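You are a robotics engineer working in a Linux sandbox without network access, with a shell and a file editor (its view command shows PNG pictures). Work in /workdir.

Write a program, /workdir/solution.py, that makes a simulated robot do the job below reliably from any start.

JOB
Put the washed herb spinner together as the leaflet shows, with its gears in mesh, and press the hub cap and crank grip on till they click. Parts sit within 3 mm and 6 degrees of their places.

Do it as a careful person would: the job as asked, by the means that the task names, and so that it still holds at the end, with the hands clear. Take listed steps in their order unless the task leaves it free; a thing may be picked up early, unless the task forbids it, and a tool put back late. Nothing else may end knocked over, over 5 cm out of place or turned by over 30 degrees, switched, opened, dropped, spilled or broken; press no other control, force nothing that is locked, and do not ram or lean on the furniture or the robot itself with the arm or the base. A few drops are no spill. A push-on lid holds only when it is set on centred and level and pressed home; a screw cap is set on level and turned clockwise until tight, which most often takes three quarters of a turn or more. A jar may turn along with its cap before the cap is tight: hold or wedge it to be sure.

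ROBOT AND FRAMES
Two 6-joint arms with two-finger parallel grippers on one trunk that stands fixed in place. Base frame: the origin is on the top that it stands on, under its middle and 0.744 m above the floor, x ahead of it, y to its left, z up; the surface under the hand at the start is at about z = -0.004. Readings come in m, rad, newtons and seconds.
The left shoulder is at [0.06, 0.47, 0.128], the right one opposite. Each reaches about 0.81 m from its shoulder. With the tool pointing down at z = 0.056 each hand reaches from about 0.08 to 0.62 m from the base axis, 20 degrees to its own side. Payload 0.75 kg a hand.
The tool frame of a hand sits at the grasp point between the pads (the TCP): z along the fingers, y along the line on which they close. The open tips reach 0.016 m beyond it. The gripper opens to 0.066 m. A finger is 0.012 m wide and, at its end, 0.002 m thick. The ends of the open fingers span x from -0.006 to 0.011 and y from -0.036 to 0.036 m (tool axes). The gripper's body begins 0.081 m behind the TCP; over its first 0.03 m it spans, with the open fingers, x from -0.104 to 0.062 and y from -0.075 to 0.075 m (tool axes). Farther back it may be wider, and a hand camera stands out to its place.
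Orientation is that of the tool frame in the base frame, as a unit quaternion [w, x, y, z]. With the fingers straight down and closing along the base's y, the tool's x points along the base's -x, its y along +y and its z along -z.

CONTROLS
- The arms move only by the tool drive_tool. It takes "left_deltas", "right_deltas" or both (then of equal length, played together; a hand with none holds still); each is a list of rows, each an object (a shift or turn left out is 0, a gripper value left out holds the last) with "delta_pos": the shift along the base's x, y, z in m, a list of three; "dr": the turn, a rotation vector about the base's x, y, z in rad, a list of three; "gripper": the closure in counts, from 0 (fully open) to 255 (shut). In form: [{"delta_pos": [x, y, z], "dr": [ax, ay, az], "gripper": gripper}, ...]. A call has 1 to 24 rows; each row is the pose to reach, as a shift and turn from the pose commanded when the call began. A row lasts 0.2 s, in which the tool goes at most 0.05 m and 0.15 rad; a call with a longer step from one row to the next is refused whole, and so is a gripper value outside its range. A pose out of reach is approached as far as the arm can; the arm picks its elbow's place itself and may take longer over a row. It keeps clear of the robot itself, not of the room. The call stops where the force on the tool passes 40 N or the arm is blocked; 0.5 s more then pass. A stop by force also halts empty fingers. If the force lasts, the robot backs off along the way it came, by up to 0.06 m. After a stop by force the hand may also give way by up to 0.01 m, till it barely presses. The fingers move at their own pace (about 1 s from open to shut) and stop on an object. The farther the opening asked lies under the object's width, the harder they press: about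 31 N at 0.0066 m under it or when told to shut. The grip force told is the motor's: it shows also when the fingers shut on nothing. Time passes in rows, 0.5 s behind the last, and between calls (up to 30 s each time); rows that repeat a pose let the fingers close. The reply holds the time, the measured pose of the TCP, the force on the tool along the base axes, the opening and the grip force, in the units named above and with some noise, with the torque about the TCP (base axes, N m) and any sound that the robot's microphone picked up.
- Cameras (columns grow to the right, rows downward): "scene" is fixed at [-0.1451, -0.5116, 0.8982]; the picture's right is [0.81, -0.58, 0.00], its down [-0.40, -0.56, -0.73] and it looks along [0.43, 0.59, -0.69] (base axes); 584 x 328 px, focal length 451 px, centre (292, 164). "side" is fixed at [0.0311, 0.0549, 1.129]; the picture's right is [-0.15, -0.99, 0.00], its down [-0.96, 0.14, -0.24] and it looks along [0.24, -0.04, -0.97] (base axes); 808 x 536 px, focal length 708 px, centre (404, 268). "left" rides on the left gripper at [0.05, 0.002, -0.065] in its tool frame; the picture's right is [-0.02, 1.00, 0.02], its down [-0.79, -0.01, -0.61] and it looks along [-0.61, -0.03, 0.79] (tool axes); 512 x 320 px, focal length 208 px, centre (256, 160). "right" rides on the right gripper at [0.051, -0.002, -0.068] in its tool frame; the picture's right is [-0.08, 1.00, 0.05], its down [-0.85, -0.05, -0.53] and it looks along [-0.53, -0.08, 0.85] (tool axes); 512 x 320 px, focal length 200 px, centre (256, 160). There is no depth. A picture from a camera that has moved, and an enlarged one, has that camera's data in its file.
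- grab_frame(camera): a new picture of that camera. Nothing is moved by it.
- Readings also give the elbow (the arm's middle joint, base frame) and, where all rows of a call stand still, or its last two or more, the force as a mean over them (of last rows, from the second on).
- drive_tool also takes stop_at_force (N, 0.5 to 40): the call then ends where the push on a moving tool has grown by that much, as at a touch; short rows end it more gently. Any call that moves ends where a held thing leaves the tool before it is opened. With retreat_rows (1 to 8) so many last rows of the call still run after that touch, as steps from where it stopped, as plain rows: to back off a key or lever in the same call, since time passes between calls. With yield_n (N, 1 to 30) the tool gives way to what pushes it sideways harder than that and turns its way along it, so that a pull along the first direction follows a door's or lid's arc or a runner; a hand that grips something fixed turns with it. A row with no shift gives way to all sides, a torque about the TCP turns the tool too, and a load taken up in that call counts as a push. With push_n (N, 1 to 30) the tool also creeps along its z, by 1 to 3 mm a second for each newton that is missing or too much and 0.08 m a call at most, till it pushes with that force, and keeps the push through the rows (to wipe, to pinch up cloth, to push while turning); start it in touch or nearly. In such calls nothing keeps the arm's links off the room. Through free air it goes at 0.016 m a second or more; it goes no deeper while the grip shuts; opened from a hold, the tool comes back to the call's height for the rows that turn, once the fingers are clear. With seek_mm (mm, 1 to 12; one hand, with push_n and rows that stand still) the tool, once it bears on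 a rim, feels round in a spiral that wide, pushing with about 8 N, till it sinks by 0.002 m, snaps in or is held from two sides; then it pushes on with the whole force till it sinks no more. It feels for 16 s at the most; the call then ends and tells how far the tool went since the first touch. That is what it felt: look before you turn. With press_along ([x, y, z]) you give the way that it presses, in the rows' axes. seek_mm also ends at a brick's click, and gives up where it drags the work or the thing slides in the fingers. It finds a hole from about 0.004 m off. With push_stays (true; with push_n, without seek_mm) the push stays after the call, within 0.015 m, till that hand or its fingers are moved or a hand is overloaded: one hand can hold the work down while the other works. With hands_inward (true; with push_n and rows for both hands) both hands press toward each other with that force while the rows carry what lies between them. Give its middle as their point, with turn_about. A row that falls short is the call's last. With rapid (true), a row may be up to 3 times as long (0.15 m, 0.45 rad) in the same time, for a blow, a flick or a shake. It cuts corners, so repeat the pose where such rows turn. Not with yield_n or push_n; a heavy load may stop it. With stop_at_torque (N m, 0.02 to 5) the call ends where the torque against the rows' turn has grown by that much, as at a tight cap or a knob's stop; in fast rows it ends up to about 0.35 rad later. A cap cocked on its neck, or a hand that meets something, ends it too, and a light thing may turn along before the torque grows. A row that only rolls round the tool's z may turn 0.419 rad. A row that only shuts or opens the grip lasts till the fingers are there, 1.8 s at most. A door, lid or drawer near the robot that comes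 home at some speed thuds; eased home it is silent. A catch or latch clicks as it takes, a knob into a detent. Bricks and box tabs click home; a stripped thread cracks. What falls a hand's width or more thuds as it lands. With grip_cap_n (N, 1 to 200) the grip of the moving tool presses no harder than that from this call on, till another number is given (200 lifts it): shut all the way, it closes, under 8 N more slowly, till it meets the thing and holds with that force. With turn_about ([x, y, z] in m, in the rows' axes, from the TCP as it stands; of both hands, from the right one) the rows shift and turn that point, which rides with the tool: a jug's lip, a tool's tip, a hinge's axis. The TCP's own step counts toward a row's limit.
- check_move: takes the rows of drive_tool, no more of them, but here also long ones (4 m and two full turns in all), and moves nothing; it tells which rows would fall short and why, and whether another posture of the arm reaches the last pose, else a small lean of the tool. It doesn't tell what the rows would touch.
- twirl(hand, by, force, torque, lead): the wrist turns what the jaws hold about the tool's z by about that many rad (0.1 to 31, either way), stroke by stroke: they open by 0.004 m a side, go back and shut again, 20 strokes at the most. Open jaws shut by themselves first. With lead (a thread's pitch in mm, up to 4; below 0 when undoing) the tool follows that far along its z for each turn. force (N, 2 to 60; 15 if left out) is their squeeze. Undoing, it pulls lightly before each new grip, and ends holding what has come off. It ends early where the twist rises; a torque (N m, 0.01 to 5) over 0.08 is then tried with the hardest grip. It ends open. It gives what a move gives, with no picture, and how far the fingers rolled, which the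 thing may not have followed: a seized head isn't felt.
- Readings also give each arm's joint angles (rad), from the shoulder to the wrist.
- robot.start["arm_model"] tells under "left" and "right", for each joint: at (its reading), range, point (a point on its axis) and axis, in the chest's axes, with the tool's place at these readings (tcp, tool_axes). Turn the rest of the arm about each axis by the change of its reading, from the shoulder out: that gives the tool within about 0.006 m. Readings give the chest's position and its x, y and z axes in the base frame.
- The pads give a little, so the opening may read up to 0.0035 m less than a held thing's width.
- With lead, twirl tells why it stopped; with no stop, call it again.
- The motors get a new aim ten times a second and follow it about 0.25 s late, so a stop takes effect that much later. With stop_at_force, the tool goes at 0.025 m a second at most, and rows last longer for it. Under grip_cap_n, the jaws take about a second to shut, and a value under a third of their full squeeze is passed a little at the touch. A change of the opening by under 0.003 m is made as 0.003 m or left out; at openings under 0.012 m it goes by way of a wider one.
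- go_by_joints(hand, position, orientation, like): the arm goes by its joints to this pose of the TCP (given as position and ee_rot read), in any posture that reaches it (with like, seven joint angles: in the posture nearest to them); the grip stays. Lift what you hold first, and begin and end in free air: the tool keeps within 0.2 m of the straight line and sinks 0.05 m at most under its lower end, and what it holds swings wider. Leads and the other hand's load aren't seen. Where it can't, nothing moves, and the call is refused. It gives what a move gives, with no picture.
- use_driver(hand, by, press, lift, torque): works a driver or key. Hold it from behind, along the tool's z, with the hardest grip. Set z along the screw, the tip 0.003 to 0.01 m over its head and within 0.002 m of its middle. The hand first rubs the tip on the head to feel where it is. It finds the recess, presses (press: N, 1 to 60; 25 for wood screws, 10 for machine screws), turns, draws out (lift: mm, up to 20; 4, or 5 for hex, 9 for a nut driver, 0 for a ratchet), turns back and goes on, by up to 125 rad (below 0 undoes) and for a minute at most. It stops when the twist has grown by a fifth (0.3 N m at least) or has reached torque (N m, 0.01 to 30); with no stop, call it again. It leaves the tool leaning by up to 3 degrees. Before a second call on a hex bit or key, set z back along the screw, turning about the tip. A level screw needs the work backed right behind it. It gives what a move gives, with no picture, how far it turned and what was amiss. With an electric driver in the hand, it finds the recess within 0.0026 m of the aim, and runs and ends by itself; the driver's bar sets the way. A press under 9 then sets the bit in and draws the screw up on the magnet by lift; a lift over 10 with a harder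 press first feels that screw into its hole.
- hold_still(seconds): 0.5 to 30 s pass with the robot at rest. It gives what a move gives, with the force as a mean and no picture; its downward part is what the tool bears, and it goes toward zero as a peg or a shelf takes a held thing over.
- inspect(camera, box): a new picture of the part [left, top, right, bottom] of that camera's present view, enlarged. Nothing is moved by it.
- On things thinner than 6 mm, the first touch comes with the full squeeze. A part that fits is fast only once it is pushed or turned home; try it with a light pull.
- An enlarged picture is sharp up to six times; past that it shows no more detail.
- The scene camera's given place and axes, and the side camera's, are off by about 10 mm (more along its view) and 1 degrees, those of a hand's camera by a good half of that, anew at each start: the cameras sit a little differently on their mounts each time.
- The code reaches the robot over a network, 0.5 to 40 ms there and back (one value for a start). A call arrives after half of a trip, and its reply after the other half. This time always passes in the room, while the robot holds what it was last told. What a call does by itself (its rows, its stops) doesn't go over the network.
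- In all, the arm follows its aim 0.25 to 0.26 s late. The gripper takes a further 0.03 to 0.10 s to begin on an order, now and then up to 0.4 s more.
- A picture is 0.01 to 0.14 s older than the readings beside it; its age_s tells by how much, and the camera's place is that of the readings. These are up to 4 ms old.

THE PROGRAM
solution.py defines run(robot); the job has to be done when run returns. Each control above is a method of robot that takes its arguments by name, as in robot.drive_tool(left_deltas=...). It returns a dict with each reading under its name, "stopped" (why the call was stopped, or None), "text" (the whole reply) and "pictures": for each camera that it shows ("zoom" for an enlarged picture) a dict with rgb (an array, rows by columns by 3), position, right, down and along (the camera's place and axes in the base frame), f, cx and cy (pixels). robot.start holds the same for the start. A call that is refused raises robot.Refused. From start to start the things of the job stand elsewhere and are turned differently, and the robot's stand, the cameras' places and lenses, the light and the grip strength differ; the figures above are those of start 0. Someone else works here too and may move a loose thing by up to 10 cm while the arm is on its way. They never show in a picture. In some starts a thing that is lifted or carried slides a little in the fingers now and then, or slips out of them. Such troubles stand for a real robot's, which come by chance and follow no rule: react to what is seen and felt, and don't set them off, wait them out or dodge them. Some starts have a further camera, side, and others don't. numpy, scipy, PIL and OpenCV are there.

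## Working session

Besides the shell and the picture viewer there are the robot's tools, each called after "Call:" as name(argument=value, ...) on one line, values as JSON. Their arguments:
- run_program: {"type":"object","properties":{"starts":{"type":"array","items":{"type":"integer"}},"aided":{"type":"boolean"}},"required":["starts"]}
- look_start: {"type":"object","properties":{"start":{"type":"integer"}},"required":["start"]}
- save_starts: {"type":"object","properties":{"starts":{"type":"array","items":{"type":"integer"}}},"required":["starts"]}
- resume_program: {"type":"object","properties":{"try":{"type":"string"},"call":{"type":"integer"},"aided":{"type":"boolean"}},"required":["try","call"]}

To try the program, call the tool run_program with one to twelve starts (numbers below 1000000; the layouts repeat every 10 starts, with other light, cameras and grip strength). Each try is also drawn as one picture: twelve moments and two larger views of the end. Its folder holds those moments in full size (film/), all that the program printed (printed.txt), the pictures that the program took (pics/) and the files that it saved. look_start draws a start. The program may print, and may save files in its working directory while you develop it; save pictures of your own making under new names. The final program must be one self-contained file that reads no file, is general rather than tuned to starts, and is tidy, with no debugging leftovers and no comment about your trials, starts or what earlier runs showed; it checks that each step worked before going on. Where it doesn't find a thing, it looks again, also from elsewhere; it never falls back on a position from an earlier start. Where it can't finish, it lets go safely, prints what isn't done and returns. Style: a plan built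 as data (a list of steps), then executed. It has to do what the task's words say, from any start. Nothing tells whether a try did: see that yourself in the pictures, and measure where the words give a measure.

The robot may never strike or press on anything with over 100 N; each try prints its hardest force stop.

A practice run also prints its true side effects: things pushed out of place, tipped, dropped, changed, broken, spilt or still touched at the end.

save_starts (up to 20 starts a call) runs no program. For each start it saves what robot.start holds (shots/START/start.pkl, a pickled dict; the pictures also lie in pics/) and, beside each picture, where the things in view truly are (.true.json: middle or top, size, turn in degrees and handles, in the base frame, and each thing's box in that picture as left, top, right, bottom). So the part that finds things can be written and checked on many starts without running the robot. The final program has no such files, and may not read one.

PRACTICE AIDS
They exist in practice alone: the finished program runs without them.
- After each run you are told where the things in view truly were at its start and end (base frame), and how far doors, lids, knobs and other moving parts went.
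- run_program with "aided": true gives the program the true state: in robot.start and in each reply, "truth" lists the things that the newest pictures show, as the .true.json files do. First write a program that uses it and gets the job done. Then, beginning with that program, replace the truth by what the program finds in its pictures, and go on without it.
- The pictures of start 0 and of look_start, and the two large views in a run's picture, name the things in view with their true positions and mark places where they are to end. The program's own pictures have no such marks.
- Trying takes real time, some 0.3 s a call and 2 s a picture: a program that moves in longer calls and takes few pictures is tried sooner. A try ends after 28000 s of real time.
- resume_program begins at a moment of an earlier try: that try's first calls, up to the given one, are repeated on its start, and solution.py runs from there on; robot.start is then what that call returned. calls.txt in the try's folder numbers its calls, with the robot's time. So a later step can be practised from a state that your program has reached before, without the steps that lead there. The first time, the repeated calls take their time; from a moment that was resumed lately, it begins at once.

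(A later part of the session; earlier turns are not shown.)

```bash
cd /workdir && cat src/60_plan* src/70_job*
```

```text
# ---------------------------------------------------------------- choosing grasps

TIP = np.array([2.5, 0.0, 15.0]) * MM


def hand_hull(opening):
    """Points on the fingers, camera, body and wrist of a hand, in the tool frame."""
    half, points = opening / MM / 2, []
    for rise in np.r_[0:96:8]:
        width = 1 + 0.45 * rise if rise < 52 else 43
        points += product((-2.4 - 0.37 * rise, 7.4 + 0.2 * rise), (-half - width, -half, half, half + width), [rise])
    points += product((40, 72), (-23, 0, 23), (66, 82))
    points += product(np.linspace(-104, 62, 9), np.linspace(-75, 75, 8), (96, 126))
    points += product((-42, 0, 42), (-42, 0, 42), (155, 185, 215))
    return (np.array(points) * (1, 1, -1)) * MM + UP * TIP[2]


@dataclass
class Grasp:
    """A way to take a part: the hand's heading and lean and, for a rim, the side of the part that it takes."""
    arm: Arm
    heading: float
    lean: float
    side: int
    cost: float = np.inf
    rise: float = 0.0  # by how many mm the part is taken higher than usual

    def tool(self, part, unit):
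        hold, axes = part.hold, facing(self.heading, self.lean)
        if part.toppled:
            return pose(axes, apply(part.pose, UP * hold.height * unit) - axes @ (TIP - UP * 3.5 * MM))
        around = part.yaw if part.kind is WHEEL else self.heading + self.side * np.pi / 2
        spot = polar(hold.radius, around - part.yaw, hold.height + self.rise + 5 * abs(np.sin(self.lean)))
        return pose(axes, apply(part.pose, spot * unit) - axes @ TIP)

    def resembles(self, other):
        return self.arm is other.arm and self.lean == other.lean and abs(wrap(self.heading - other.heading)) < 20 * DEG


class Planner:
    """Rates poses of a hand by its reach and by the room around it."""
    HEADINGS = np.arange(-180, 180, 15) * DEG
    LEANS = 0, 15, -15, 30, -30, 40, -40
    STRANGERS_HEIGHT = 0.135

    def __init__(self, scene):
        self.scene = scene

    def cost(self, arm, tool, hull, columns):
        if not arm.chain.reaches(tool):
            return np.inf
        stretch, _, twist = arm.chain.posture(tool)
        points = apply(tool, hull)
        aside = norm(points[:, None, :2] - columns[:, :2], axis=-1) - columns[:, 3]
        gap = np.maximum(aside, points[:, 2:] - columns[:, 2]).min(initial=1.0)
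        if gap < MM:
            return np.inf
        scene = self.scene
        x, y, z = (points - UP * scene.table).T
        beyond = np.max([scene.right - y, y - scene.left, x - scene.back - 0.4 * z, 0.09 - np.hypot(x, y)], 0)
        trespass = (beyond.clip(0) * (self.STRANGERS_HEIGHT - z).clip(0)).max()
        return (0.25 * abs(twist) + (max(0, stretch - 0.55) / 0.016) ** 2 + (max(0, 0.016 - gap) / 0.005) ** 2
                + trespass / 0.0015)

    def safe_height(self, arm, goal, part):
        """The height at which a hand and its load clear everything on the way to a pose, however they turn."""
        hull = hand_hull(arm.opening)
        if part is not None:
            foot = polar(part.kind.radius * self.scene.unit, np.arange(12) * np.pi / 6)
            hull = np.vstack([hull, apply(part.hand, foot)])
        points = np.vstack([hull @ tool[:3, :3].T for tool in (arm.tool, goal)])
        way = np.linspace(arm.tool[:2, 3], goal[:2, 3], 30)
        columns = self.scene.columns(self.scene.others(part))
        room = np.r_[norm(way[:, None] - columns[:, :2], axis=-1).min(0) - columns[:, 3],
                     min(way[:, 1].min() - self.scene.right, self.scene.left - way[:, 1].max())]
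        tops = np.r_[columns[:, 2] + 18 * MM, self.scene.table + self.STRANGERS_HEIGHT]
        near = room < norm(points[:, :2], axis=1, keepdims=True) + 30 * MM
        return np.where(near, tops - points[:, 2:], 0).max()

    def grasp(self, part, arms, lean_cost, most_lean=None):
        """The best grasp of a part that these arms have. With most_lean, the tips only lean away from the camera."""
        hull, columns = hand_hull(part.hold.opening * MM), self.scene.columns(self.scene.others(part))
        columns = columns[norm(columns[:, :2] - part.place[:2], axis=1) > columns[:, 3] + 2 * MM]
        leans = [lean * DEG for lean in self.LEANS if most_lean is None or 0 <= lean <= most_lean]
        headings = self.HEADINGS
        if part.toppled and part.axis[2] > -0.95:
            headings = bearing(part.axis) + np.array([0, np.pi])
        grasps = [Grasp(*way) for way in product(arms, headings, leans, (1, -1)[:1 + part.kind.large])]
        for grasp in grasps:
            tool = grasp.tool(part, self.scene.unit)
            grasp.cost = self.cost(grasp.arm, tool, hull, columns) + sum(map(grasp.resembles, part.failed))
            grasp.cost += lean_cost * norm(swing(tool[:3, 2], -part.axis)) + 4 * (grasp.lean < 0 and not part.toppled)
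            if part.kind is WHEEL:
                ahead = np.cos(grasp.heading - part.yaw)
                grasp.cost += 2 * ahead ** 2 if ahead > -0.3 else np.inf
        return min(grasps, key=lambda grasp: grasp.cost)

    def delivery(self, arm, part, spot):
        """The best pose of the hand in which its part stands on a spot, as upright as it can lean, and its cost."""
        hull = hand_hull(arm.opening + 10 * MM)
        columns = self.scene.columns(self.scene.others(part))
        lean, most = np.arctan2(-part.hand[0, 2], -part.hand[2, 2]), max(self.LEANS) * DEG
        held = pose(facing(0, np.clip(lean, -most, most))) @ part.hand
        axes = (levelled(held) if abs(lean) < most + 6 * DEG or part.kind.large else held)[:3, :3]
        tools = [self.scene.laid(part.kind, rot_z(turn) @ axes, spot) @ inv(part.hand) for turn in self.HEADINGS]
        costs = [self.cost(arm, tool, hull, columns)
                 + (max(0, norm((tool[:3, 3] - arm.chain.shoulder)[:2]) - 0.46) / 0.04) ** 2 * (arm.side == "left")
                 for tool in tools]
        return tools[np.argmin(costs)], min(costs)

    def free_spot(self, arm, part, fitter):
        """The pose in which a hand sets its part down on a free spot that is handy for the fitting arm."""
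        spots = np.array(list(product(np.arange(0.16, 0.48, 0.02), np.arange(-0.04, 0.44, 0.02), [self.scene.table])))
        spots = spots[norm((spots - fitter.chain.shoulder)[:, :2], axis=1) > 0.24]
        x, y, top, radius = self.scene.columns(self.scene.others(part)).T
        gaps = np.hypot(spots[:, :1] - x, spots[:, 1:2] - y) - radius - part.kind.radius * self.scene.unit
        crowding = ((0.03 + 0.6 * top - gaps).clip(0).max(1) / 0.02) ** 2
        far = sum(((norm((spots - each.chain.shoulder)[:, :2], axis=1) - reach).clip(0) / 0.025) ** 2
                  for each, reach in ((fitter, 0.47), (arm, 0.56)))
        costs = np.where(gaps.min(1) > 5 * MM, crowding + far + norm(spots - part.place, axis=1), np.inf)
        choices = [(*self.delivery(arm, part, spots[i]), costs[i]) for i in np.argsort(costs)[:25]]
        tool, *costs = min(choices, key=lambda choice: choice[1] + choice[2])
        if np.isinf(sum(costs)):
            raise Setback(f"there is no room to set the {part.name} down")
        return tool


# ---------------------------------------------------------------- the plan

def onto_hexagon(part, shaft, _):
    """The turn that brings the pinion's bore in line with the shaft."""
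    return wrap(shaft.yaw - part.yaw, 60 * DEG)


def in_mesh(teeth):
    """The rule for the turn that brings a gear's teeth in step with the pinion's, across a pin at a given bearing."""
    def turn(part, pinion, pin):
        return wrap(pin - (pinion.yaw - pin) * PINION_TEETH / teeth - part.yaw, 2 * np.pi / teeth)
    return turn


@dataclass(frozen=True)
class Place:
    """Sets a part on its seat. Lengths are in mm."""
    part: str
    kind: Kind
    base: str  # the seated part by which its place is found
    seat: tuple  # where its foot ends, in the frame of the base
    gates: tuple  # (height over the seat, tolerance) of each place at which it has to thread in
    mate: str = None  # the part to which its turn is matched,
    phase: object = None  # and the rule for that
    drop: float = 0.0  # how far over its seat it may be let go


@dataclass(frozen=True)
class Press:
    """Presses a part on, from where it rests loosely, until it clicks."""
    part: str


@dataclass(frozen=True)
class Turn:
    """Tries the gears: turns a part to and fro, and sees that another follows."""
    part: str
    follower: str
    swings: tuple  # in degrees; they dwindle, so that the gears end in the middle of their play


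PLAN = [
    Place("basket", BASKET, "bowl", (0, 0, 9.2), ((75, 2.5), (12, 1.5)), drop=5.5),
    Place("drive plate", PLATE, "bowl", (0, 0, 65.3), ((19, 2.5), (6, 0.8))),
    Place("lid", LID, "drive plate", (0, 0, 8.6), ((40, 1.2), (21, 1.0), (9, 0.7)), drop=5),
    Place("pinion", PINION, "lid", (0, 0, 12), ((34.5, 0.8), (17, 0.5)), "drive plate", onto_hexagon),
    *(Place(f"idler {i + 1}", IDLER, "lid", tuple(polar(PIN_CIRCLE, i * 120 * DEG, 12)), ((17.5, 0.7), (13.5, 0.5)),
            "pinion", in_mesh(IDLER_TEETH)) for i in range(3)),
    Place("crank wheel", WHEEL, "lid", (0, 0, 11.1), ((15, 0.7),), "pinion", in_mesh(RING_TEETH)),
    Place("hub cap", CAP, "crank wheel", (0, 0, 26.4), ((8, 0.6),)),
    Press("hub cap"),
    Place("crank grip", GRIP, "crank wheel", (CRANK_ARM, 0, 28.2), ((16, 0.6),)),
    Press("crank grip"),
    Turn("hub cap", "crank grip", (110, -48, 31, -26, 21, -16, 8)),
]


# ---------------------------------------------------------------- carrying it out

class Fitting:
    """Leads a held part onto its seat, measuring both after every move."""

    def __init__(self, job, step):
        self.job, self.step, self.arm, self.scene = job, step, job.fitter, job.scene
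        self.part, self.base, self.mate = (job.scene.parts.get(name) for name in (step.part, step.base, step.mate))
        self.misses = 0

    def seat(self, height=0.0):
        return apply(self.base.pose, np.array(self.step.seat) * self.scene.unit + UP * height)

    @property
    def offset(self):
        """Where the part's foot is from its seat, in the axes of the base."""
        return (self.part.place - self.seat()) @ self.base.pose[:3, :3]

    @property
    def tilt(self):
        return swing(self.part.pose[:3, 2], self.base.pose[:3, 2])

    @property
    def turn(self):
        if self.mate is None:
            return 0.0
        return self.step.phase(self.part, self.mate, self.base.yaw + bearing(self.step.seat))

    @property
    def far(self):
        return norm(self.offset[:2]) > 70 * MM

    def reached(self, height):
        return self.offset[2] < height + 1.8 * MM

    def tool(self, height):
        """The pose of the hand in which the part is in line with its seat, this high over it."""
        axes = rot(self.base.pose[:3, 2] * self.turn) @ rot(self.tilt) @ self.part.pose[:3, :3]
        return pose(axes, self.seat(height)) @ inv(self.part.hand)

    def look(self):
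        view = self.arm.look(self.scene.scale)
        self.scene.locate_held(view, self.arm)
        fit = self.scene.follow(view, self.base, 3 * MM)
        self.misses = 0 if fit.score > Scene.LEAST_SCORE else self.misses + (fit.count > 0)
        if self.misses > 3:
            raise Setback(f"the {self.base.name} is no longer where it was")
        note(" ERR", self.part.name, self.offset / MM, "tilt", self.tilt[:2] / DEG, "turn", self.turn / DEG, "up", self.arm.held_up / MM)  #dbg

    def lookouts(self, tool, turns):
        """Poses on three sides of this one from which the camera sees the base past the held part, best first.

        With turns, those are preferred that also show how base and mate are turned.
        """
        def worth(there):
            total = -0.6 * norm(there[:3, 3] - tool[:3, 3]) / MM
            if (there @ self.part.hand)[0, 3] + self.part.kind.radius * MM > self.scene.back + 30 * MM:
                return -np.inf
            for target in filter(None, (self.base, turns and self.mate)):
                view = self.arm.view_from(there, self.scene.scale)
                view.screen(self.part.kind.shape, there @ self.part.hand, 1.2 * self.scene.unit)
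                for other in self.scene.stack:
                    if other is not target:
                        view.screen(other.kind.shape, other.pose)
                tags = view.outline(target.kind.shape, target.pose)[2]
                marks = np.sum(~np.isin(tags, ROUND))
                if target is self.base and len(tags) < (100 if turns else 70):
                    return -np.inf
                total += min(len(tags) - marks, 200) * (1 if turns else 0.25)
                total += min(marks, 70) * (3 if target is self.base else 6) * turns
            return total

        sides = [[self.arm.chain.within_reach(shifted(tool, polar(radius * MM, (side + angle) * DEG)))
                  for radius in (25, 50, 85, 120, 160, 200) for angle in (0, 30, 60, 90)] for side in (0, 120, 240)]
        best = sorted((max(poses, key=worth) for poses in sides), key=worth, reverse=True)
        note("LOOKOUTS", [(round(norm(b[:3, 3] - tool[:3, 3]) / MM), float(worth(b)).__round__(0)) for b in best])  #dbg
        return [there for there in best if np.isfinite(worth(there))]

    def sight(self, lookout):
        """Measures base and mate from a lookout. Tells whether they were seen, with the turns that matter."""
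        self.job.travel(self.arm, lookout, self.part)
        view, former = self.arm.look(self.scene.scale), self.base.pose
        self.scene.locate_held(view, self.arm)
        fit = self.scene.follow(view, self.base, 15 * MM)
        seen = fit.sure and (fit.marked or not any(self.step.seat[:2]))
        note(" PEEK", self.offset / MM, seen)  #dbg
        if seen and self.mate is not None:
            fit = self.scene.measure(view, self.mate, 2 * MM, tilt=0.1 * DEG, depth=0.1 * MM, turned=True)
            seen = fit.marked and fit.score > Scene.SURE_SCORE
            self.mate.pose = fit.pose if seen else self.mate.pose
        # The arm's own errors differ far from the seat, so a small shift that is seen from there is no real one.
        if self.far and norm((self.base.place - former[:3, 3])[:2]) < 8 * MM:
            self.scene.put(self.base, former @ pose(rot_z(self.base.yaw - bearing(former[:3, 0]))))
        return seen

    def approach(self):
        """Brings the part over its seat, by way of a place from which that can be seen, if there is one."""
        height = self.scene.stack_top - self.seat()[2] + 20 * MM
        tool, cost = self.job.planner.delivery(self.arm, self.part, self.seat(height))
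        if np.isinf(cost):
            raise Setback(f"the seat of the {self.part.name} is out of reach")
        lookouts = self.lookouts(tool, turns=True)
        if not lookouts:
            self.sight(tool)
        elif not any(self.sight(lookout) for lookout in lookouts):
            raise Setback(f"the seat of the {self.part.name} can't be made out")
        if self.far and self.mate is not None and self.part.kind.large:
< truncated lines 292-382 >
...           fit = max(fits, key=lambda each: each.score)
            part.pose = fit.pose if fit.score > Scene.SURE_SCORE else None
            self.job.require(part)
        if not scene.follow(view, self.base, 10 * MM).sure:
            raise Setback(f"the {self.base.name} is not where it should be")
        if not lost:
            part.pose = pose(rot(self.tilt) @ part.pose[:3, :3], self.seat())
        scene.locate(view, part, 4 * MM, tilt=3 * DEG)
        note("CHECK", self.part.name, self.offset / MM, "tilt", self.tilt[:2] / DEG); note_truth(self.part.kind)  #dbg
        part.seated = (norm(self.offset[:2]) < 2.8 * MM and -5 * MM < self.offset[2] < 2 * MM
                       and norm(self.tilt) < (1.8 if part.kind.large else 5) * DEG)


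class Job:
    ATTEMPTS, STEPS_BACK = 5, 2

    def __init__(self, robot, plan):
        self.plan, self.done = plan, 0
        self.fitter, self.helper = Arm(robot, "left"), Arm(robot, "right")
        self.scene = Scene({plan[0].base: BOWL, **{step.part: step.kind for step in plan if isinstance(step, Place)}})
        self.planner = Planner(self.scene)

    def park(self, arm):
        arm.travel(pose(facing(0), arm.chain.shoulder + (0.22, 0, 0.14)), 0.19)

    def travel(self, arm, tool, part=None):
        """Takes a hand, with the part that it holds, to a pose by a way that clears everything on the table."""
        arm.travel(tool, self.planner.safe_height(arm, tool, part))

    def find_bowl(self):
        """Finds the bowl, and by it the size of the parts, the height of the table and the fitting arm's errors."""
        bowl = self.scene.parts["bowl"]
        bowl.pose = self.scene.survey(self.fitter, [bowl], self.scene.table, tilt=4 * DEG, depth=8 * MM).get(bowl)
        self.require(bowl)
        self.scene.calibrate(self.fitter, bowl, known=False)

    def find_lost(self):
        lost = [part for part in self.scene.parts.values() if part.pose is None]
        for part, found in self.scene.survey(self.fitter, lost, self.scene.table).items():
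            part.pose = found

    def find_parts(self):
        self.find_lost()
        self.require(*self.scene.parts.values())
        self.scene.stake_out()

    def find_stack(self):
        """Finds the stack again, by the topmost large part that lies on it."""
        scene = self.scene
        pile = [part for part in scene.others()
                if part.seated or part.hand is None and part.place[2] > scene.table + 0.04]
        for top in [part for part in pile if part.kind.large][-1:]:
            for found in scene.survey(self.fitter, [top], top.place[2], tilt=0.3 * DEG, depth=0.3 * MM).values():
                shift = (found[:3, 3] - top.place) * (1, 1, 0)
                for part in pile:
                    part.pose = shifted(part.pose, shift)

    def calibrate_helper(self):
        wheel = self.scene.parts["crank wheel"]
        self.require(wheel)
        self.park(self.fitter)
        self.scene.calibrate(self.helper, wheel, known=True)
        self.park(self.helper)

    def bring_bowl(self):
        """Moves the empty bowl nearer, if it stands too far off for the hand to work upright over it."""
        bowl = self.scene.parts["bowl"]
        self.require(bowl)
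        if len(self.scene.stack) < 2 and norm((bowl.place - self.fitter.chain.shoulder)[:2]) > 0.515:
            bowl.seated = False
            self.pick(bowl, self.planner.grasp(bowl, [self.fitter], lean_cost=3.0, most_lean=30))
            self.set_down(self.fitter)
        bowl.seated = True

    @staticmethod
    def require(*parts):
        for part in parts:
            if part.pose is None:
                raise Setback(f"the {part.name} is nowhere to be seen")

    def home_in(self, arm, part, goal, **options):
        """Looks at a part and trims the hand's place, till it is at the goal that goes with the part's pose."""
        for count in range(4):
            self.scene.locate(arm.look(self.scene.scale), part, 4 * MM, **options)
            miss = goal()[:3, 3] - arm.tool[:3, 3]
            if norm(miss) < 1.3 * MM or count == 3:
                return
            arm.trim(arm.tool[:3, 3], miss)

    def take_hold(self, part, grasp):
        if np.isinf(grasp.cost):
            raise Setback(f"the {part.name} can't be got at")
        arm, scene, planned = grasp.arm, self.scene, part.place.copy()
        note("PICK", part.name, arm.side, grasp.heading / DEG, grasp.lean / DEG, grasp.side, grasp.cost, planned / MM)  #dbg
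        hold = part.hold
        part.failed.append(grasp)
        arm.grip(hold.opening * MM)
        self.travel(arm, shifted(grasp.tool(part, scene.unit), UP * 25 * MM) @ pose(None, -UP * 40 * MM))
        scene.locate(arm.look(scene.scale), part, 20 * MM, turned=True)
        if norm(part.place - planned) > 18 * MM:
            raise Setback(f"the {part.name} has been moved")
        for height, speed in ((25, 0.08), (9, 0.04)):
            arm.move(shifted(grasp.tool(part, scene.unit), UP * height * MM), speed=speed)
            scene.locate(arm.look(scene.scale), part, 5 * MM)
        arm.move(shifted(grasp.tool(part, scene.unit), UP * MM), speed=0.025)
        self.home_in(arm, part, lambda: grasp.tool(part, scene.unit))
        arm.grip(0)
        note("  grip", arm.opening / MM, hold.width * scene.scale)  #dbg
        if not max(Arm.EMPTY, hold.width * scene.unit - 5 * MM) < arm.opening < (hold.width + 4) * MM:
            raise Setback(f"the fingers missed the {part.name}")
        part.failed.clear()

    def pick(self, part, grasp):
        arm, scene = grasp.arm, self.scene
        self.take_hold(part, grasp)
        arm.load, arm.clicks, part.hand = part, 0, inv(arm.tool) @ part.pose
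        scene.locate_held(arm.look(scene.scale), arm, tilt=4 * DEG)
        arm.move(shifted(arm.tool, UP * 35 * MM), speed=0.06)
        scene.locate_held(arm.look(scene.scale), arm, tilt=4 * DEG)

    def release(self, arm, gap):
        arm.relax()
        arm.grip(arm.opening + gap)
        arm.unload()
        arm.move(shifted(arm.tool, UP * 28 * MM), speed=0.04)

    def set_down(self, arm):
        """Stands the held part, if there is one, on a free spot of the table."""
        part = arm.load
        if part is None:
            return
        tool = self.planner.free_spot(arm, part, self.fitter)
        note("SET DOWN", part.name, tool[:3, 3] / MM, heading_of(tool) / DEG)  #dbg
        goal = tool @ part.hand
        self.travel(arm, shifted(tool, UP * 25 * MM), part)
        with suppress(Setback):
            self.scene.locate_held(arm.look(self.scene.scale), arm)
        tool = pose(levelled(part.pose, goal[:3, 2])[:3, :3], goal[:3, 3]) @ inv(part.hand)
        arm.move(shifted(tool, UP * 4 * MM), speed=0.05)
        for _ in range(6):
            arm.trim(part.place, -UP * 3 * MM, touching=True)
            if arm.held_up > 3.5 * MM:
                break
        self.release(arm, 12 * MM)
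        if norm(goal[:2, 2]) > DEG:
            part.pose = None
        else:
            self.scene.locate(arm.look(self.scene.scale), part, 6 * MM)

    def shift(self, part, grasp):
        """Takes a part to a free spot, with whichever arm the grasp is for."""
        if grasp.arm is self.helper:
            self.park(self.fitter)
        self.pick(part, grasp)
        self.set_down(grasp.arm)
        if grasp.arm is self.helper:
            self.park(self.helper)

    def stand_up(self, part):
        """Rights a part that has toppled: it is taken with the hand leaning one way, and let go leaning the other."""
        for _ in range(4):
            self.require(part)
            if not part.toppled:
                return
            self.shift(part, self.planner.grasp(part, [self.fitter, self.helper], lean_cost=8.0))
            self.withdraw(self.fitter)
            self.find_lost()
        raise Setback(f"the {part.name} does not stay upright")

    def fetch(self, part):
        """Gets a part into the fitting hand; by way of a handier spot, where it can't be taken as it lies."""
        self.stand_up(part)
        direct = partial(self.planner.grasp, part, [self.fitter], lean_cost=3.0, most_lean=part.kind.lean)
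        grasp = direct()
        if grasp.cost > 5 + 3 * part.kind.large:
            detour = self.planner.grasp(part, [self.fitter, self.helper], lean_cost=1.0)
            if detour.cost < grasp.cost - 2:
                self.shift(part, detour)
                grasp = direct()
        self.pick(part, grasp)

    def place(self, step):
        self.bring_bowl()
        fitting = Fitting(self, step)
        if fitting.part.pose is None or norm(fitting.offset) < 10 * MM:
            fitting.check()
        if not fitting.part.seated:
            self.fetch(fitting.part)
            fitting.run()
            fitting.check()
        if not fitting.part.seated:
            raise Setback(f"the {step.part} is not seated")

    def undo(self, step):
        """Takes a part off the stack again, if it lies there."""
        self.take_stock()
        part = self.scene.parts[step.part]
        if part.pose is not None and part.place[2] > self.scene.table + 0.04:
            self.shift(part, self.planner.grasp(part, [self.fitter], lean_cost=3.0))

    def press(self, step):
        """Sets the shut fingertips on the top of a part, and pushes harder and harder until it clicks."""
        arm, scene, part = self.fitter, self.scene, self.scene.parts[step.part]
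        axes = facing(arm.heading(part.place))

        def over_top(height):
            return pose(axes, part.place + UP * (part.kind.height * scene.unit + height) - axes @ TIP)

        if not arm.clicks:
            self.travel(arm, over_top(20 * MM))
            scene.locate(arm.look(scene.scale), part, 5 * MM, tilt=0.1 * DEG)
            arm.grip(4 * MM)
            arm.move(over_top(3 * MM), speed=0.03)
            self.home_in(arm, part, lambda: over_top(3 * MM), tilt=0.1 * DEG)
            arm.trim(apply(arm.tool, TIP), -UP * 7 * MM, touching=True)
            pushed = 0
            with suppress(Stop):
                while not arm.clicks and pushed < 48 and arm.held_up > 0.4 * MM * (pushed - 6):
                    arm.bear_down(3)
                    pushed += 3
                arm.bear_down(-pushed)
            self.withdraw(arm)
        if not arm.clicks:
            raise Setback(f"the {part.name} did not click")

    def turn(self, step):
        """Turns a part where it sits, and compares where its follower stands before and after."""
        arm, scene = self.fitter, self.scene
        part, follower = scene.parts[step.part], scene.parts[step.follower]

        def crank_angle():
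            view = arm.look(scene.scale)
            hub, crank = (scene.measure(view, each, 20 * MM, tilt=DEG, depth=MM).pose for each in (part, follower))
            return bearing(crank[:3, 3] - hub[:3, 3])

        grasp = replace(self.planner.grasp(part, [arm], lean_cost=0.0, most_lean=0), rise=3.5)
        above = shifted(grasp.tool(part, scene.unit), UP * 65 * MM)
        way = -np.copysign(1, arm.chain.posture(above)[2])
        self.travel(arm, above)
        before = crank_angle()
        self.take_hold(part, grasp)
        for angle in step.swings:
            arm.trim(arm.tool[:3, 3], np.zeros(3), way * angle * DEG, touching=True)
            arm.look(scene.scale); note("TURNED", angle); note_all()  #dbg
        self.withdraw(arm)
        self.travel(arm, above)
        followed = way * wrap(before - crank_angle())
        note("FOLLOWED", followed / DEG); note_all()  #dbg
        if followed < 3 * DEG:
            raise Setback(f"the {follower.name} does not follow the {part.name}")

    def withdraw(self, arm):
        """Takes a hand straight up from the work. It keeps a loose load, and lets go of anything else."""
        arm.bend_elbow()
        arm.relax()
        if arm.load is not None and arm.opening < Arm.EMPTY:
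            arm.load.pose = None
            arm.unload()
        if arm.load is None:
            arm.grip(arm.opening + 8 * MM)
        if arm.tool[2, 3] < 0.19:
            arm.move(shifted(arm.tool, UP * (0.2 - arm.tool[2, 3])), speed=0.08)
        if arm.load is None:
            arm.grip(Arm.FULL_OPENING)

    def clear_hands(self):
        self.withdraw(self.helper)
        self.withdraw(self.fitter)
        self.set_down(self.helper)
        self.park(self.helper)

    def take_stock(self):
        """Looks how things lie now, and leaves both hands empty."""
        self.clear_hands()
        if self.fitter.load is not None:
            with suppress(Setback):
                self.find_stack()
            self.set_down(self.fitter)
            self.withdraw(self.fitter)
        if self.scene.back:
            self.find_stack()
            self.find_lost()

    def attempt(self, task, *arguments):
        """Does a task. After a setback it takes stock and begins the task again."""
        for count in range(self.ATTEMPTS):
            try:
                if count:
                    self.take_stock()
                return task(*arguments)
            except MISHAPS as setback:
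                note("SETBACK", setback); snap(self.fitter.tool[:3, 3] - UP * 0.04, 0.15)  #dbg
                reason = setback
        raise reason

    def finish(self):
        """Sets down what the hands still hold, and takes them clear of the work."""
        for arm in (self.helper, self.fitter):
            for action in (self.withdraw, self.set_down, self.withdraw, self.park):
                with suppress(*MISHAPS):
                    action(arm)

    def carry_out(self):
        """Works through the plan. Where a part can't be placed, it goes back to the part before."""
        actions, steps_back = {Place: self.place, Press: self.press, Turn: self.turn}, 0
        while self.done < len(self.plan):
            step, former = self.plan[self.done], self.plan[self.done - 1] if self.done else None
            try:
                self.attempt(actions[type(step)], step)
                self.done += 1
            except Setback:
                if steps_back == self.STEPS_BACK or not (isinstance(step, Place) and isinstance(former, Place)):
                    raise
                note("SETBACK UNDO", step.part)  #dbg
                self.attempt(self.undo, step)
                self.scene.parts[former.part].seated = False
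                self.done, steps_back = self.done - 1, steps_back + 1

    def run(self):
        try:
            for task in (self.clear_hands, self.find_bowl, self.find_parts, self.calibrate_helper):
                self.attempt(task)
            self.carry_out()
            note("ALL DONE")  #dbg
        except MISHAPS as setback:
            left = (f"{type(step).__name__.lower()} {step.part}" for step in self.plan[self.done:])
            print("Not done:", ", ".join(left), "-", setback)
        self.finish()


def run(robot):
    Job(robot, PLAN).run()
```

```bash
cd /workdir && cp solution.py tmp/final_v2.py && cp -r src tmp/src_final2 && ls runs | tail -5 && ls runs/042_start116 && cat dev/fr.py
```

```text
049_start112
049_start118
050_start111
050_start112
050_start118
calls.txt
film
film.png
pics
printed.txt
solution.py
"fr.py RUN t0 t1 [count] [cols] [k]: whole hand-camera frames of a run without logs"
import glob,os,sys,cv2,numpy as np
d=glob.glob('/workdir/runs/'+sys.argv[1])[0];a=[float(x) for x in sys.argv[2:]]+[12,4,.62][len(sys.argv)-4:]
fs=sorted((f for f in glob.glob(d+'/pics/*.png') if not os.path.basename(f).startswith('000')),key=lambda f:int(os.path.basename(f).split('_')[0]))
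C=[l.split() for l in open(d+'/calls.txt') if l[:1].isdigit() and ('grab_frame' in l or 'inspect' in l)]
S=[(c,f) for c,f in zip(C[len(C)-len(fs):],fs) if c[3]=='grab_frame' and a[0]<=float(c[1])<=a[1]];print([c[1] for c,f in S])
S=[S[int(i)] for i in np.unique(np.linspace(0,len(S)-1,int(a[2])).round())];I=[]
for c,f in S:
    i=cv2.resize(cv2.imread(f),None,fx=a[4],fy=a[4],interpolation=cv2.INTER_AREA);cv2.putText(i,c[0]+' '+c[1],(2,12),0,.45,(0,255,255));I.append(i)
n=int(a[3]);I+=[I[0]*0]*(-len(I)%n);cv2.imwrite('/workdir/tmp/a.png',np.vstack([np.hstack(I[k:k+n]) for k in range(0,len(I),n)]))
```

Call:
run_program(starts=[126,127,128,129,130,131,132,133,134,135])

```text
start 126: the program ran to its end; ended at 717 s after 965 calls; force stops 0; side effects: none; picture: runs/051_start126/film.png
truly, at the start (base frame, m): spinner bowl middle [0.395, 0.217, 0.033], turned -121.0 degrees; spinner basket middle [0.486, 0.408, 0.024], turned -106.0 degrees; drive plate middle [0.283, 0.409, 0.02], turned -60.0 degrees; spinner lid middle [0.467, -0.039, 0.007], turned -98.0 degrees; pinion gear middle [0.32, -0.101, 0.003], turned -63.0 degrees; idler gear middle [0.384, -0.114, 0.003], turned -85.0 degrees; idler gear middle [0.269, 0.179, 0.003], turned -81.0 degrees; idler gear middle [0.206, 0.142, 0.003], turned -75.0 degrees; crank wheel middle [0.282, 0.014, 0.015], turned -74.0 degrees; hub cap middle [0.272, 0.27, 0.001], turned 118.0 degrees; crank grip middle [0.385, 0.543, 0.007], turned 80.0 degrees; filter base middle [0.403, -0.508, 0.018], turned -73.0 degrees; resin cartridge middle [0.343, -0.325, 0.04], turned -124.0 degrees; sediment cartridge middle [0.504, -0.342, 0.04], turned -136.0 degrees; filter housing middle [0.474,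 -0.271, 0.057], turned 91.0 degrees; seal ring middle [0.233, -0.424, 0.01], turned -90.0 degrees
truly, at the end (base frame, m): spinner bowl middle [0.395, 0.217, 0.033], turned -121.0 degrees; spinner basket middle [0.395, 0.217, 0.032], turned -155.0 degrees; drive plate middle [0.395, 0.218, 0.082], turned -154.0 degrees; spinner lid middle [0.395, 0.218, 0.078], turned -83.0 degrees; pinion gear middle [0.395, 0.218, 0.085], turned -95.0 degrees; idler gear middle [0.416, 0.233, 0.085], turned -171.0 degrees; idler gear middle [0.398, 0.192, 0.085], turned -52.0 degrees; idler gear middle [0.371, 0.228, 0.085], turned -2.0 degrees; crank wheel middle [0.395, 0.218, 0.097], turned -99.0 degrees; hub cap middle [0.395, 0.218, 0.107], turned 103.0 degrees; crank grip middle [0.39, 0.184, 0.115], turned -31.0 degrees; seal ring middle [0.233, -0.424, 0.01], turned -90.0 degrees; seal ring middle [0.233, -0.521, 0.01], turned -90.0 degrees; purple lolly stick middle [0.28, 0.632, 0.042], turned -71.0 degrees; resin cartridge middle [0.343, -0.325, 0.04], turned -124.0 degrees; carbon cartridge middle [0.245, -0.316, 0.04], turned -88.0 degrees

start 127: the program ran to its end; ended at 635 s after 932 calls; force stops 0; side effects: none; picture: runs/051_start127/film.png
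truly, at the start (base frame, m): spinner bowl middle [0.382, 0.192, 0.036], turned -80.0 degrees; spinner basket middle [0.239, 0.383, 0.026], turned -87.0 degrees; drive plate middle [0.496, 0.407, 0.022], turned -88.0 degrees; spinner lid middle [0.472, 0.044, 0.008], turned -88.0 degrees; pinion gear middle [0.248, 0.141, 0.003], turned -71.0 degrees; idler gear middle [0.294, 0.513, 0.003], turned -101.0 degrees; idler gear middle [0.342, -0.112, 0.003], turned -91.0 degrees; idler gear middle [0.184, 0.207, 0.003], turned -105.0 degrees; crank wheel middle [0.312, 0.018, 0.016], turned -105.0 degrees; hub cap middle [0.182, -0.022, 0.001], turned 118.0 degrees; crank grip middle [0.204, 0.277, 0.008], turned 57.0 degrees; filter housing middle [0.277, -0.187, 0.055], turned 108.0 degrees; filter housing middle [0.479, -0.183, 0.055], turned 82.0 degrees; filter housing middle [0.416, -0.257, 0.055], turned 113.0 degrees; purple lolly stick middle [0.278, 0.669, 0.042], turned -88.0 degrees; orange lolly stick middle [0.353, 0.671, 0.042], turned -88.0 degrees
truly, at the end (base frame, m): spinner bowl middle [0.381, 0.191, 0.036], turned -80.0 degrees; spinner basket middle [0.381, 0.192, 0.035], turned -148.0 degrees; drive plate middle [0.38, 0.191, 0.089], turned -172.0 degrees; spinner lid middle [0.381, 0.191, 0.084], turned 151.0 degrees; pinion gear middle [0.38, 0.191, 0.091], turned -178.0 degrees; idler gear middle [0.356, 0.205, 0.091], turned -90.0 degrees; idler gear middle [0.381, 0.163, 0.091], turned 150.0 degrees; idler gear middle [0.404, 0.206, 0.091], turned -21.0 degrees; crank wheel middle [0.38, 0.191, 0.105], turned -116.0 degrees; hub cap middle [0.38, 0.191, 0.115], turned -6.0 degrees; crank grip middle [0.364, 0.157, 0.124], turned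 69.0 degrees; resin cartridge middle [0.334, -0.353, 0.04], turned -115.0 degrees; seal ring middle [0.23, -0.489, 0.009], turned -83.0 degrees; seal rest middle [0.23, -0.489, 0.0], turned -83.0 degrees; seal ring middle [0.22, -0.398, 0.009], turned -83.0 degrees; carbon cartridge middle [0.265, -0.314, 0.04], turned -87.0 degrees

start 128: the program ran to its end; ended at 694 s after 1024 calls; force stops 0; side effects: none; picture: runs/051_start128/film.png
truly, at the start (base frame, m): spinner bowl middle [0.396, 0.136, 0.038], turned -78.0 degrees; spinner basket middle [0.299, 0.34, 0.028], turned -100.0 degrees; drive plate middle [0.486, 0.364, 0.024], turned -76.0 degrees; spinner lid middle [0.449, -0.062, 0.01], turned -78.0 degrees; pinion gear middle [0.254, 0.116, 0.005], turned -113.0 degrees; idler gear middle [0.196, 0.15, 0.005], turned -93.0 degrees; idler gear middle [0.266, 0.163, 0.005], turned -96.0 degrees; idler gear middle [0.373, 0.448, 0.005], turned -74.0 degrees; crank wheel middle [0.266, -0.055, 0.018], turned -93.0 degrees; hub cap middle [0.282, -0.143, 0.003], turned 83.0 degrees; crank grip middle [0.309, -0.205, 0.01], turned 56.0 degrees; filter housing middle [0.356, -0.247, 0.058], turned 40.0 degrees; filter housing middle [0.26, -0.287, 0.058], turned 116.0 degrees; filter housing middle [0.451, -0.306, 0.058], turned 102.0 degrees; purple lolly stick middle [0.275, 0.602, 0.044], turned -89.0 degrees; resin cartridge middle [0.359, -0.371, 0.042], turned -108.0 degrees
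truly, at the end (base frame, m): spinner bowl middle [0.397, 0.138, 0.038], turned -78.0 degrees; spinner basket middle [0.397, 0.138, 0.037], turned -142.0 degrees; drive plate middle [0.397, 0.139, 0.09], turned 173.0 degrees; spinner lid middle [0.397, 0.139, 0.085], turned -61.0 degrees; pinion gear middle [0.397, 0.139, 0.093], turned -128.0 degrees; idler gear middle [0.411, 0.162, 0.093], turned -10.0 degrees; idler gear middle [0.369, 0.14, 0.093], turned -80.0 degrees; idler gear middle [0.41, 0.115, 0.093], turned -57.0 degrees; crank wheel middle [0.397, 0.138, 0.106], turned -121.0 degrees; hub cap middle [0.397, 0.139, 0.116], turned 22.0 degrees; crank grip middle [0.378, 0.107, 0.125], turned -87.0 degrees; purple lolly stick middle [0.275, 0.602, 0.044], turned -89.0 degrees; carbon cartridge middle [0.265, -0.386, 0.042], turned -111.0 degrees; orange lolly stick middle [0.35, 0.604, 0.044], turned -89.0 degrees; resin cartridge middle [0.359, -0.371, 0.042], turned -108.0 degrees; seal ring middle [0.201, -0.5, 0.013], turned -104.0 degrees

start 129: the program ran to its end; ended at 703 s after 939 calls; force stops 0; side effects: none; picture: runs/051_start129/film.png
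truly, at the start (base frame, m): spinner bowl middle [0.38, 0.208, 0.034], turned -101.0 degrees; spinner basket middle [0.279, 0.39, 0.025], turned -108.0 degrees; drive plate middle [0.471, 0.399, 0.021], turned -90.0 degrees; spinner lid middle [0.458, 0.006, 0.008], turned -87.0 degrees; pinion gear middle [0.253, 0.084, 0.004], turned -62.0 degrees; idler gear middle [0.409, -0.142, 0.004], turned -124.0 degrees; idler gear middle [0.226, 0.156, 0.004], turned -93.0 degrees; idler gear middle [0.305, 0.505, 0.004], turned -68.0 degrees; crank wheel middle [0.305, -0.021, 0.016], turned -60.0 degrees; hub cap middle [0.162, 0.23, 0.002], turned 72.0 degrees; crank grip middle [0.332, -0.162, 0.009], turned 95.0 degrees; carbon cartridge middle [0.296, -0.388, 0.041], turned -45.0 degrees; filter base middle [0.439, -0.545, 0.021], turned -78.0 degrees; sediment cartridge middle [0.497, -0.343, 0.041], turned -120.0 degrees; resin cartridge middle [0.321, -0.318, 0.041], turned -72.0 degrees; filter housing middle [0.397, -0.255, 0.061], turned 96.0 degrees
truly, at the end (base frame, m): spinner bowl middle [0.381, 0.207, 0.034], turned -101.0 degrees; spinner basket middle [0.381, 0.208, 0.033], turned 172.0 degrees; drive plate middle [0.381, 0.208, 0.083], turned -177.0 degrees; spinner lid middle [0.381, 0.208, 0.078], turned -102.0 degrees; pinion gear middle [0.381, 0.208, 0.085], turned -118.0 degrees; idler gear middle [0.362, 0.226, 0.085], turned 126.0 degrees; idler gear middle [0.406, 0.216, 0.085], turned -20.0 degrees; idler gear middle [0.376, 0.183, 0.085], turned -64.0 degrees; crank wheel middle [0.382, 0.209, 0.097], turned 31.0 degrees; hub cap middle [0.381, 0.208, 0.106], turned 13.0 degrees; crank grip middle [0.411, 0.226, 0.115], turned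 -42.0 degrees; carbon cartridge middle [0.296, -0.388, 0.041], turned -45.0 degrees; seal ring middle [0.2, -0.464, 0.01], turned -84.0 degrees; purple lolly stick middle [0.299, 0.651, 0.043], turned -104.0 degrees; resin cartridge middle [0.321, -0.318, 0.041], turned -72.0 degrees; orange lolly stick middle [0.372, 0.632, 0.043], turned -104.0 degrees

start 130: the program ran to its end; ended at 624 s after 911 calls; force stops 0; side effects: none; picture: runs/051_start130/film.png
truly, at the start (base frame, m): spinner bowl middle [0.38, 0.183, 0.036], turned -63.0 degrees; spinner basket middle [0.268, 0.36, 0.026], turned -121.0 degrees; drive plate middle [0.453, 0.37, 0.023], turned -97.0 degrees; spinner lid middle [0.459, -0.045, 0.009], turned -102.0 degrees; pinion gear middle [0.518, 0.448, 0.005], turned -72.0 degrees; idler gear middle [0.269, -0.138, 0.005], turned -94.0 degrees; idler gear middle [0.26, 0.169, 0.005], turned -111.0 degrees; idler gear middle [0.256, 0.121, 0.005], turned -63.0 degrees; crank wheel middle [0.322, -0.016, 0.017], turned -99.0 degrees; hub cap middle [0.225, 0.013, 0.003], turned 87.0 degrees; crank grip middle [0.173, 0.218, 0.009], turned 78.0 degrees; sediment cartridge middle [0.452, -0.395, 0.042], turned -106.0 degrees; resin cartridge middle [0.34, -0.371, 0.042], turned -116.0 degrees; filter base middle [0.369, -0.571, 0.019], turned -107.0 degrees; filter housing middle [0.486, -0.293, 0.056], turned 103.0 degrees; seal ring middle [0.226, -0.458, 0.012], turned -92.0 degrees
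truly, at the end (base frame, m): spinner bowl middle [0.375, 0.184, 0.036], turned -61.0 degrees; spinner basket middle [0.375, 0.185, 0.035], turned -108.0 degrees; drive plate middle [0.374, 0.184, 0.086], turned -49.0 degrees; spinner lid middle [0.374, 0.184, 0.081], turned -82.0 degrees; pinion gear middle [0.374, 0.184, 0.088], turned -48.0 degrees; idler gear middle [0.35, 0.193, 0.088], turned -128.0 degrees; idler gear middle [0.378, 0.159, 0.088], turned 158.0 degrees; idler gear middle [0.394, 0.201, 0.088], turned -177.0 degrees; crank wheel middle [0.374, 0.184, 0.1], turned -140.0 degrees; hub cap middle [0.374, 0.184, 0.11], turned -163.0 degrees; crank grip middle [0.347, 0.161, 0.119], turned 74.0 degrees; resin cartridge middle [0.34, -0.371, 0.042], turned -116.0 degrees; carbon cartridge middle [0.209, -0.366, 0.042], turned -140.0 degrees; purple lolly stick middle [0.29, 0.614, 0.044], turned -92.0 degrees; seal ring middle [0.226, -0.458, 0.012], turned -92.0 degrees; orange lolly stick middle [0.365, 0.612, 0.044], turned -92.0 degrees

start 131: the program ran to its end; ended at 765 s after 1024 calls; force stops 0; side effects: none; picture: runs/051_start131/film.png
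truly, at the start (base frame, m): spinner bowl middle [0.424, 0.183, 0.036], turned -88.0 degrees; spinner basket middle [0.486, 0.329, 0.026], turned -93.0 degrees; drive plate middle [0.259, 0.361, 0.023], turned -89.0 degrees; spinner lid middle [0.442, -0.026, 0.009], turned -67.0 degrees; pinion gear middle [0.239, 0.217, 0.005], turned -39.0 degrees; idler gear middle [0.301, 0.171, 0.005], turned -76.0 degrees; idler gear middle [0.378, -0.137, 0.005], turned -70.0 degrees; idler gear middle [0.328, -0.107, 0.005], turned -89.0 degrees; crank wheel middle [0.292, 0.002, 0.017], turned -125.0 degrees; hub cap middle [0.2, 0.08, 0.003], turned 124.0 degrees; crank grip middle [0.421, 0.446, 0.009], turned 71.0 degrees; filter base middle [0.387, -0.556, 0.02], turned -89.0 degrees; resin cartridge middle [0.375, -0.335, 0.042], turned -136.0 degrees; sediment cartridge middle [0.494, -0.339, 0.042], turned -140.0 degrees; carbon cartridge middle [0.286, -0.332, 0.042], turned -43.0 degrees; orange lolly stick middle [0.308, 0.632, 0.044], turned -87.0 degrees
truly, at the end (base frame, m): spinner bowl middle [0.424, 0.184, 0.036], turned -89.0 degrees; spinner basket middle [0.424, 0.185, 0.035], turned -114.0 degrees; drive plate middle [0.423, 0.184, 0.086], turned 176.0 degrees; spinner lid middle [0.423, 0.184, 0.081], turned -26.0 degrees; pinion gear middle [0.423, 0.185, 0.089], turned -63.0 degrees; idler gear middle [0.447, 0.173, 0.089], turned -25.0 degrees; idler gear middle [0.421, 0.211, 0.089], turned -164.0 degrees; idler gear middle [0.401, 0.17, 0.089], turned 172.0 degrees; crank wheel middle [0.422, 0.184, 0.101], turned -120.0 degrees; hub cap middle [0.423, 0.184, 0.111], turned 89.0 degrees; crank grip middle [0.405, 0.153, 0.12], turned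 -47.0 degrees; seal ring middle [0.234, -0.462, 0.011], turned -109.0 degrees; carbon cartridge middle [0.286, -0.332, 0.042], turned -43.0 degrees; purple lolly stick middle [0.233, 0.628, 0.044], turned -87.0 degrees; orange lolly stick middle [0.308, 0.632, 0.044], turned -87.0 degrees; resin cartridge middle [0.375, -0.335, 0.042], turned -136.0 degrees

start 132: the program ran to its end; ended at 822 s after 1060 calls; force stops 0; side effects: none; picture: runs/051_start132/film.png
truly, at the start (base frame, m): spinner bowl middle [0.449, 0.158, 0.039], turned -63.0 degrees; spinner basket middle [0.477, 0.378, 0.029], turned -102.0 degrees; drive plate middle [0.315, 0.378, 0.026], turned -80.0 degrees; spinner lid middle [0.483, -0.02, 0.012], turned -83.0 degrees; pinion gear middle [0.245, 0.233, 0.008], turned -87.0 degrees; idler gear middle [0.308, 0.491, 0.008], turned -116.0 degrees; idler gear middle [0.318, 0.15, 0.008], turned -108.0 degrees; idler gear middle [0.304, 0.071, 0.008], turned -82.0 degrees; crank wheel middle [0.289, -0.04, 0.02], turned -61.0 degrees; hub cap middle [0.424, -0.161, 0.006], turned 73.0 degrees; crank grip middle [0.294, -0.113, 0.013], turned 60.0 degrees; filter housing middle [0.366, -0.208, 0.06], turned 66.0 degrees; filter housing middle [0.293, -0.251, 0.06], turned 112.0 degrees; orange lolly stick middle [0.328, 0.637, 0.047], turned -82.0 degrees; green lolly stick middle [0.403, 0.647, 0.047], turned -82.0 degrees; stick block middle [0.323, 0.677, 0.014], turned -82.0 degrees
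truly, at the end (base frame, m): spinner bowl middle [0.453, 0.157, 0.039], turned -63.0 degrees; spinner basket middle [0.454, 0.157, 0.038], turned -139.0 degrees; drive plate middle [0.453, 0.157, 0.089], turned -156.0 degrees; spinner lid middle [0.454, 0.157, 0.084], turned -129.0 degrees; pinion gear middle [0.453, 0.157, 0.092], turned -92.0 degrees; idler gear middle [0.48, 0.152, 0.092], turned 31.0 degrees; idler gear middle [0.437, 0.137, 0.092], turned -138.0 degrees; idler gear middle [0.445, 0.181, 0.092], turned -19.0 degrees; crank wheel middle [0.454, 0.156, 0.104], turned 175.0 degrees; hub cap middle [0.453, 0.157, 0.113], turned -173.0 degrees; crank grip middle [0.419, 0.159, 0.122], turned 100.0 degrees; carbon cartridge middle [0.294, -0.372, 0.045], turned -99.0 degrees; seal ring middle [0.196, -0.455, 0.015], turned -71.0 degrees; seal ring middle [0.227, -0.542, 0.015], turned -71.0 degrees; orange lolly stick middle [0.328, 0.637, 0.047], turned -82.0 degrees; resin cartridge middle [0.352, -0.331, 0.045], turned -121.0 degrees

start 133: the program ran to its end; ended at 670 s after 960 calls; force stops 0; side effects: none; picture: runs/051_start133/film.png
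truly, at the start (base frame, m): spinner bowl middle [0.367, 0.237, 0.038], turned -86.0 degrees; spinner basket middle [0.438, 0.434, 0.029], turned -74.0 degrees; drive plate middle [0.286, 0.413, 0.026], turned -70.0 degrees; spinner lid middle [0.455, 0.041, 0.012], turned -91.0 degrees; pinion gear middle [0.365, -0.064, 0.008], turned -120.0 degrees; idler gear middle [0.206, 0.243, 0.008], turned -44.0 degrees; idler gear middle [0.261, 0.194, 0.008], turned -91.0 degrees; idler gear middle [0.348, 0.533, 0.008], turned -116.0 degrees; crank wheel middle [0.318, 0.027, 0.02], turned -77.0 degrees; hub cap middle [0.218, -0.023, 0.006], turned 99.0 degrees; crank grip middle [0.214, 0.147, 0.013], turned 138.0 degrees; seal ring middle [0.301, -0.459, 0.015], turned -90.0 degrees; carbon cartridge middle [0.345, -0.331, 0.045], turned -83.0 degrees; filter base middle [0.483, -0.537, 0.022], turned -107.0 degrees; seal ring middle [0.3, -0.558, 0.015], turned -90.0 degrees; seal rest middle [0.3, -0.558, 0.006], turned -90.0 degrees
truly, at the end (base frame, m): spinner bowl middle [0.366, 0.234, 0.038], turned -86.0 degrees; spinner basket middle [0.365, 0.234, 0.038], turned -34.0 degrees; drive plate middle [0.365, 0.233, 0.088], turned -8.0 degrees; spinner lid middle [0.365, 0.234, 0.083], turned -151.0 degrees; pinion gear middle [0.364, 0.233, 0.09], turned 174.0 degrees; idler gear middle [0.342, 0.221, 0.09], turned -72.0 degrees; idler gear middle [0.365, 0.26, 0.09], turned -171.0 degrees; idler gear middle [0.387, 0.22, 0.09], turned 166.0 degrees; crank wheel middle [0.364, 0.233, 0.103], turned -141.0 degrees; hub cap middle [0.365, 0.233, 0.112], turned 134.0 degrees; crank grip middle [0.337, 0.212, 0.121], turned 130.0 degrees; seal ring middle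 [0.301, -0.459, 0.015], turned -90.0 degrees; purple lolly stick middle [0.27, 0.632, 0.047], turned -70.0 degrees; seal ring middle [0.3, -0.558, 0.015], turned -90.0 degrees; carbon cartridge middle [0.345, -0.331, 0.045], turned -83.0 degrees; seal rest middle [0.3, -0.558, 0.006], turned -90.0 degrees

start 134: the program ran to its end; ended at 658 s after 902 calls; force stops 0; side effects: none; picture: runs/051_start134/film.png
truly, at the start (base frame, m): spinner bowl middle [0.408, 0.157, 0.033], turned -84.0 degrees; spinner basket middle [0.246, 0.369, 0.023], turned -121.0 degrees; drive plate middle [0.455, 0.406, 0.02], turned -80.0 degrees; spinner lid middle [0.468, -0.069, 0.007], turned -103.0 degrees; pinion gear middle [0.237, 0.499, 0.003], turned -98.0 degrees; idler gear middle [0.262, 0.233, 0.003], turned -93.0 degrees; idler gear middle [0.225, 0.157, 0.003], turned -84.0 degrees; idler gear middle [0.327, -0.175, 0.003], turned -127.0 degrees; crank wheel middle [0.282, -0.045, 0.015], turned -83.0 degrees; hub cap middle [0.256, 0.041, 0.001], turned 112.0 degrees; crank grip middle [0.357, -0.103, 0.007], turned 102.0 degrees; filter housing middle [0.404, -0.228, 0.051], turned 142.0 degrees; filter housing middle [0.281, -0.259, 0.051], turned 109.0 degrees; orange lolly stick middle [0.354, 0.611, 0.042], turned -91.0 degrees; purple lolly stick middle [0.279, 0.612, 0.042], turned -91.0 degrees; green lolly stick middle [0.429, 0.61, 0.042], turned -91.0 degrees
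truly, at the end (base frame, m): spinner bowl middle [0.407, 0.158, 0.033], turned -84.0 degrees; spinner basket middle [0.407, 0.158, 0.032], turned -179.0 degrees; drive plate middle [0.407, 0.158, 0.081], turned 169.0 degrees; spinner lid middle [0.406, 0.158, 0.077], turned -85.0 degrees; idler gear middle [0.427, 0.172, 0.084], turned 21.0 degrees; idler gear middle [0.383, 0.169, 0.084], turned -25.0 degrees; idler gear middle [0.408, 0.133, 0.084], turned 117.0 degrees; crank wheel middle [0.406, 0.158, 0.096], turned -108.0 degrees; hub cap middle [0.407, 0.158, 0.105], turned 54.0 degrees; crank grip middle [0.396, 0.125, 0.114], turned 128.0 degrees; resin cartridge middle [0.284, -0.382, 0.04], turned -107.0 degrees; purple lolly stick middle [0.279, 0.612, 0.042], turned -91.0 degrees; carbon cartridge middle [0.217, -0.375, 0.04], turned -78.0 degrees; filter housing middle [0.343, -0.33, 0.051], turned 102.0 degrees; orange lolly stick middle [0.354, 0.611, 0.042], turned -91.0 degrees; seal ring middle [0.237, -0.504, 0.009], turned -108.0 degrees

start 135: the program ran to its end; ended at 717 s after 1051 calls; force stops 0; side effects: none; picture: runs/051_start135/film.png
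truly, at the start (base frame, m): spinner bowl middle [0.388, 0.118, 0.032], turned -100.0 degrees; spinner basket middle [0.529, 0.311, 0.022], turned -99.0 degrees; drive plate middle [0.358, 0.325, 0.019], turned -75.0 degrees; spinner lid middle [0.477, -0.038, 0.005], turned -74.0 degrees; pinion gear middle [0.49, 0.4, 0.001], turned -95.0 degrees; idler gear middle [0.322, -0.096, 0.001], turned -98.0 degrees; idler gear middle [0.24, 0.145, 0.001], turned -96.0 degrees; idler gear middle [0.226, 0.078, 0.001], turned -133.0 degrees; crank wheel middle [0.25, -0.042, 0.013], turned -92.0 degrees; hub cap middle [0.234, 0.248, -0.002], turned 80.0 degrees; crank grip middle [0.158, -0.138, 0.005], turned 112.0 degrees; sediment cartridge middle [0.421, -0.381, 0.038], turned -59.0 degrees; resin cartridge middle [0.352, -0.379, 0.038], turned -83.0 degrees; carbon cartridge middle [0.272, -0.392, 0.038], turned -42.0 degrees; filter base middle [0.4, -0.58, 0.016], turned -119.0 degrees; filter housing middle [0.485, -0.303, 0.053], turned 122.0 degrees
truly, at the end (base frame, m): spinner bowl middle [0.385, 0.118, 0.032], turned -100.0 degrees; spinner basket middle [0.385, 0.118, 0.031], turned -162.0 degrees; drive plate middle [0.384, 0.118, 0.082], turned -169.0 degrees; spinner lid middle [0.384, 0.118, 0.077], turned -70.0 degrees; pinion gear middle [0.384, 0.118, 0.084], turned 129.0 degrees; idler gear middle [0.359, 0.123, 0.084], turned 154.0 degrees; idler gear middle [0.401, 0.139, 0.084], turned 32.0 degrees; idler gear middle [0.393, 0.094, 0.084], turned -41.0 degrees; crank wheel middle [0.384, 0.118, 0.097], turned -129.0 degrees; hub cap middle [0.384, 0.118, 0.106], turned -8.0 degrees; crank grip middle [0.362, 0.091, 0.115], turned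 177.0 degrees; carbon cartridge middle [0.272, -0.392, 0.038], turned -42.0 degrees; resin cartridge middle [0.352, -0.379, 0.038], turned -83.0 degrees; purple lolly stick middle [0.368, 0.594, 0.04], turned -97.0 degrees; seal ring middle [0.213, -0.482, 0.007], turned -107.0 degrees; filter housing middle [0.189, -0.309, 0.053], turned 40.0 degrees
```

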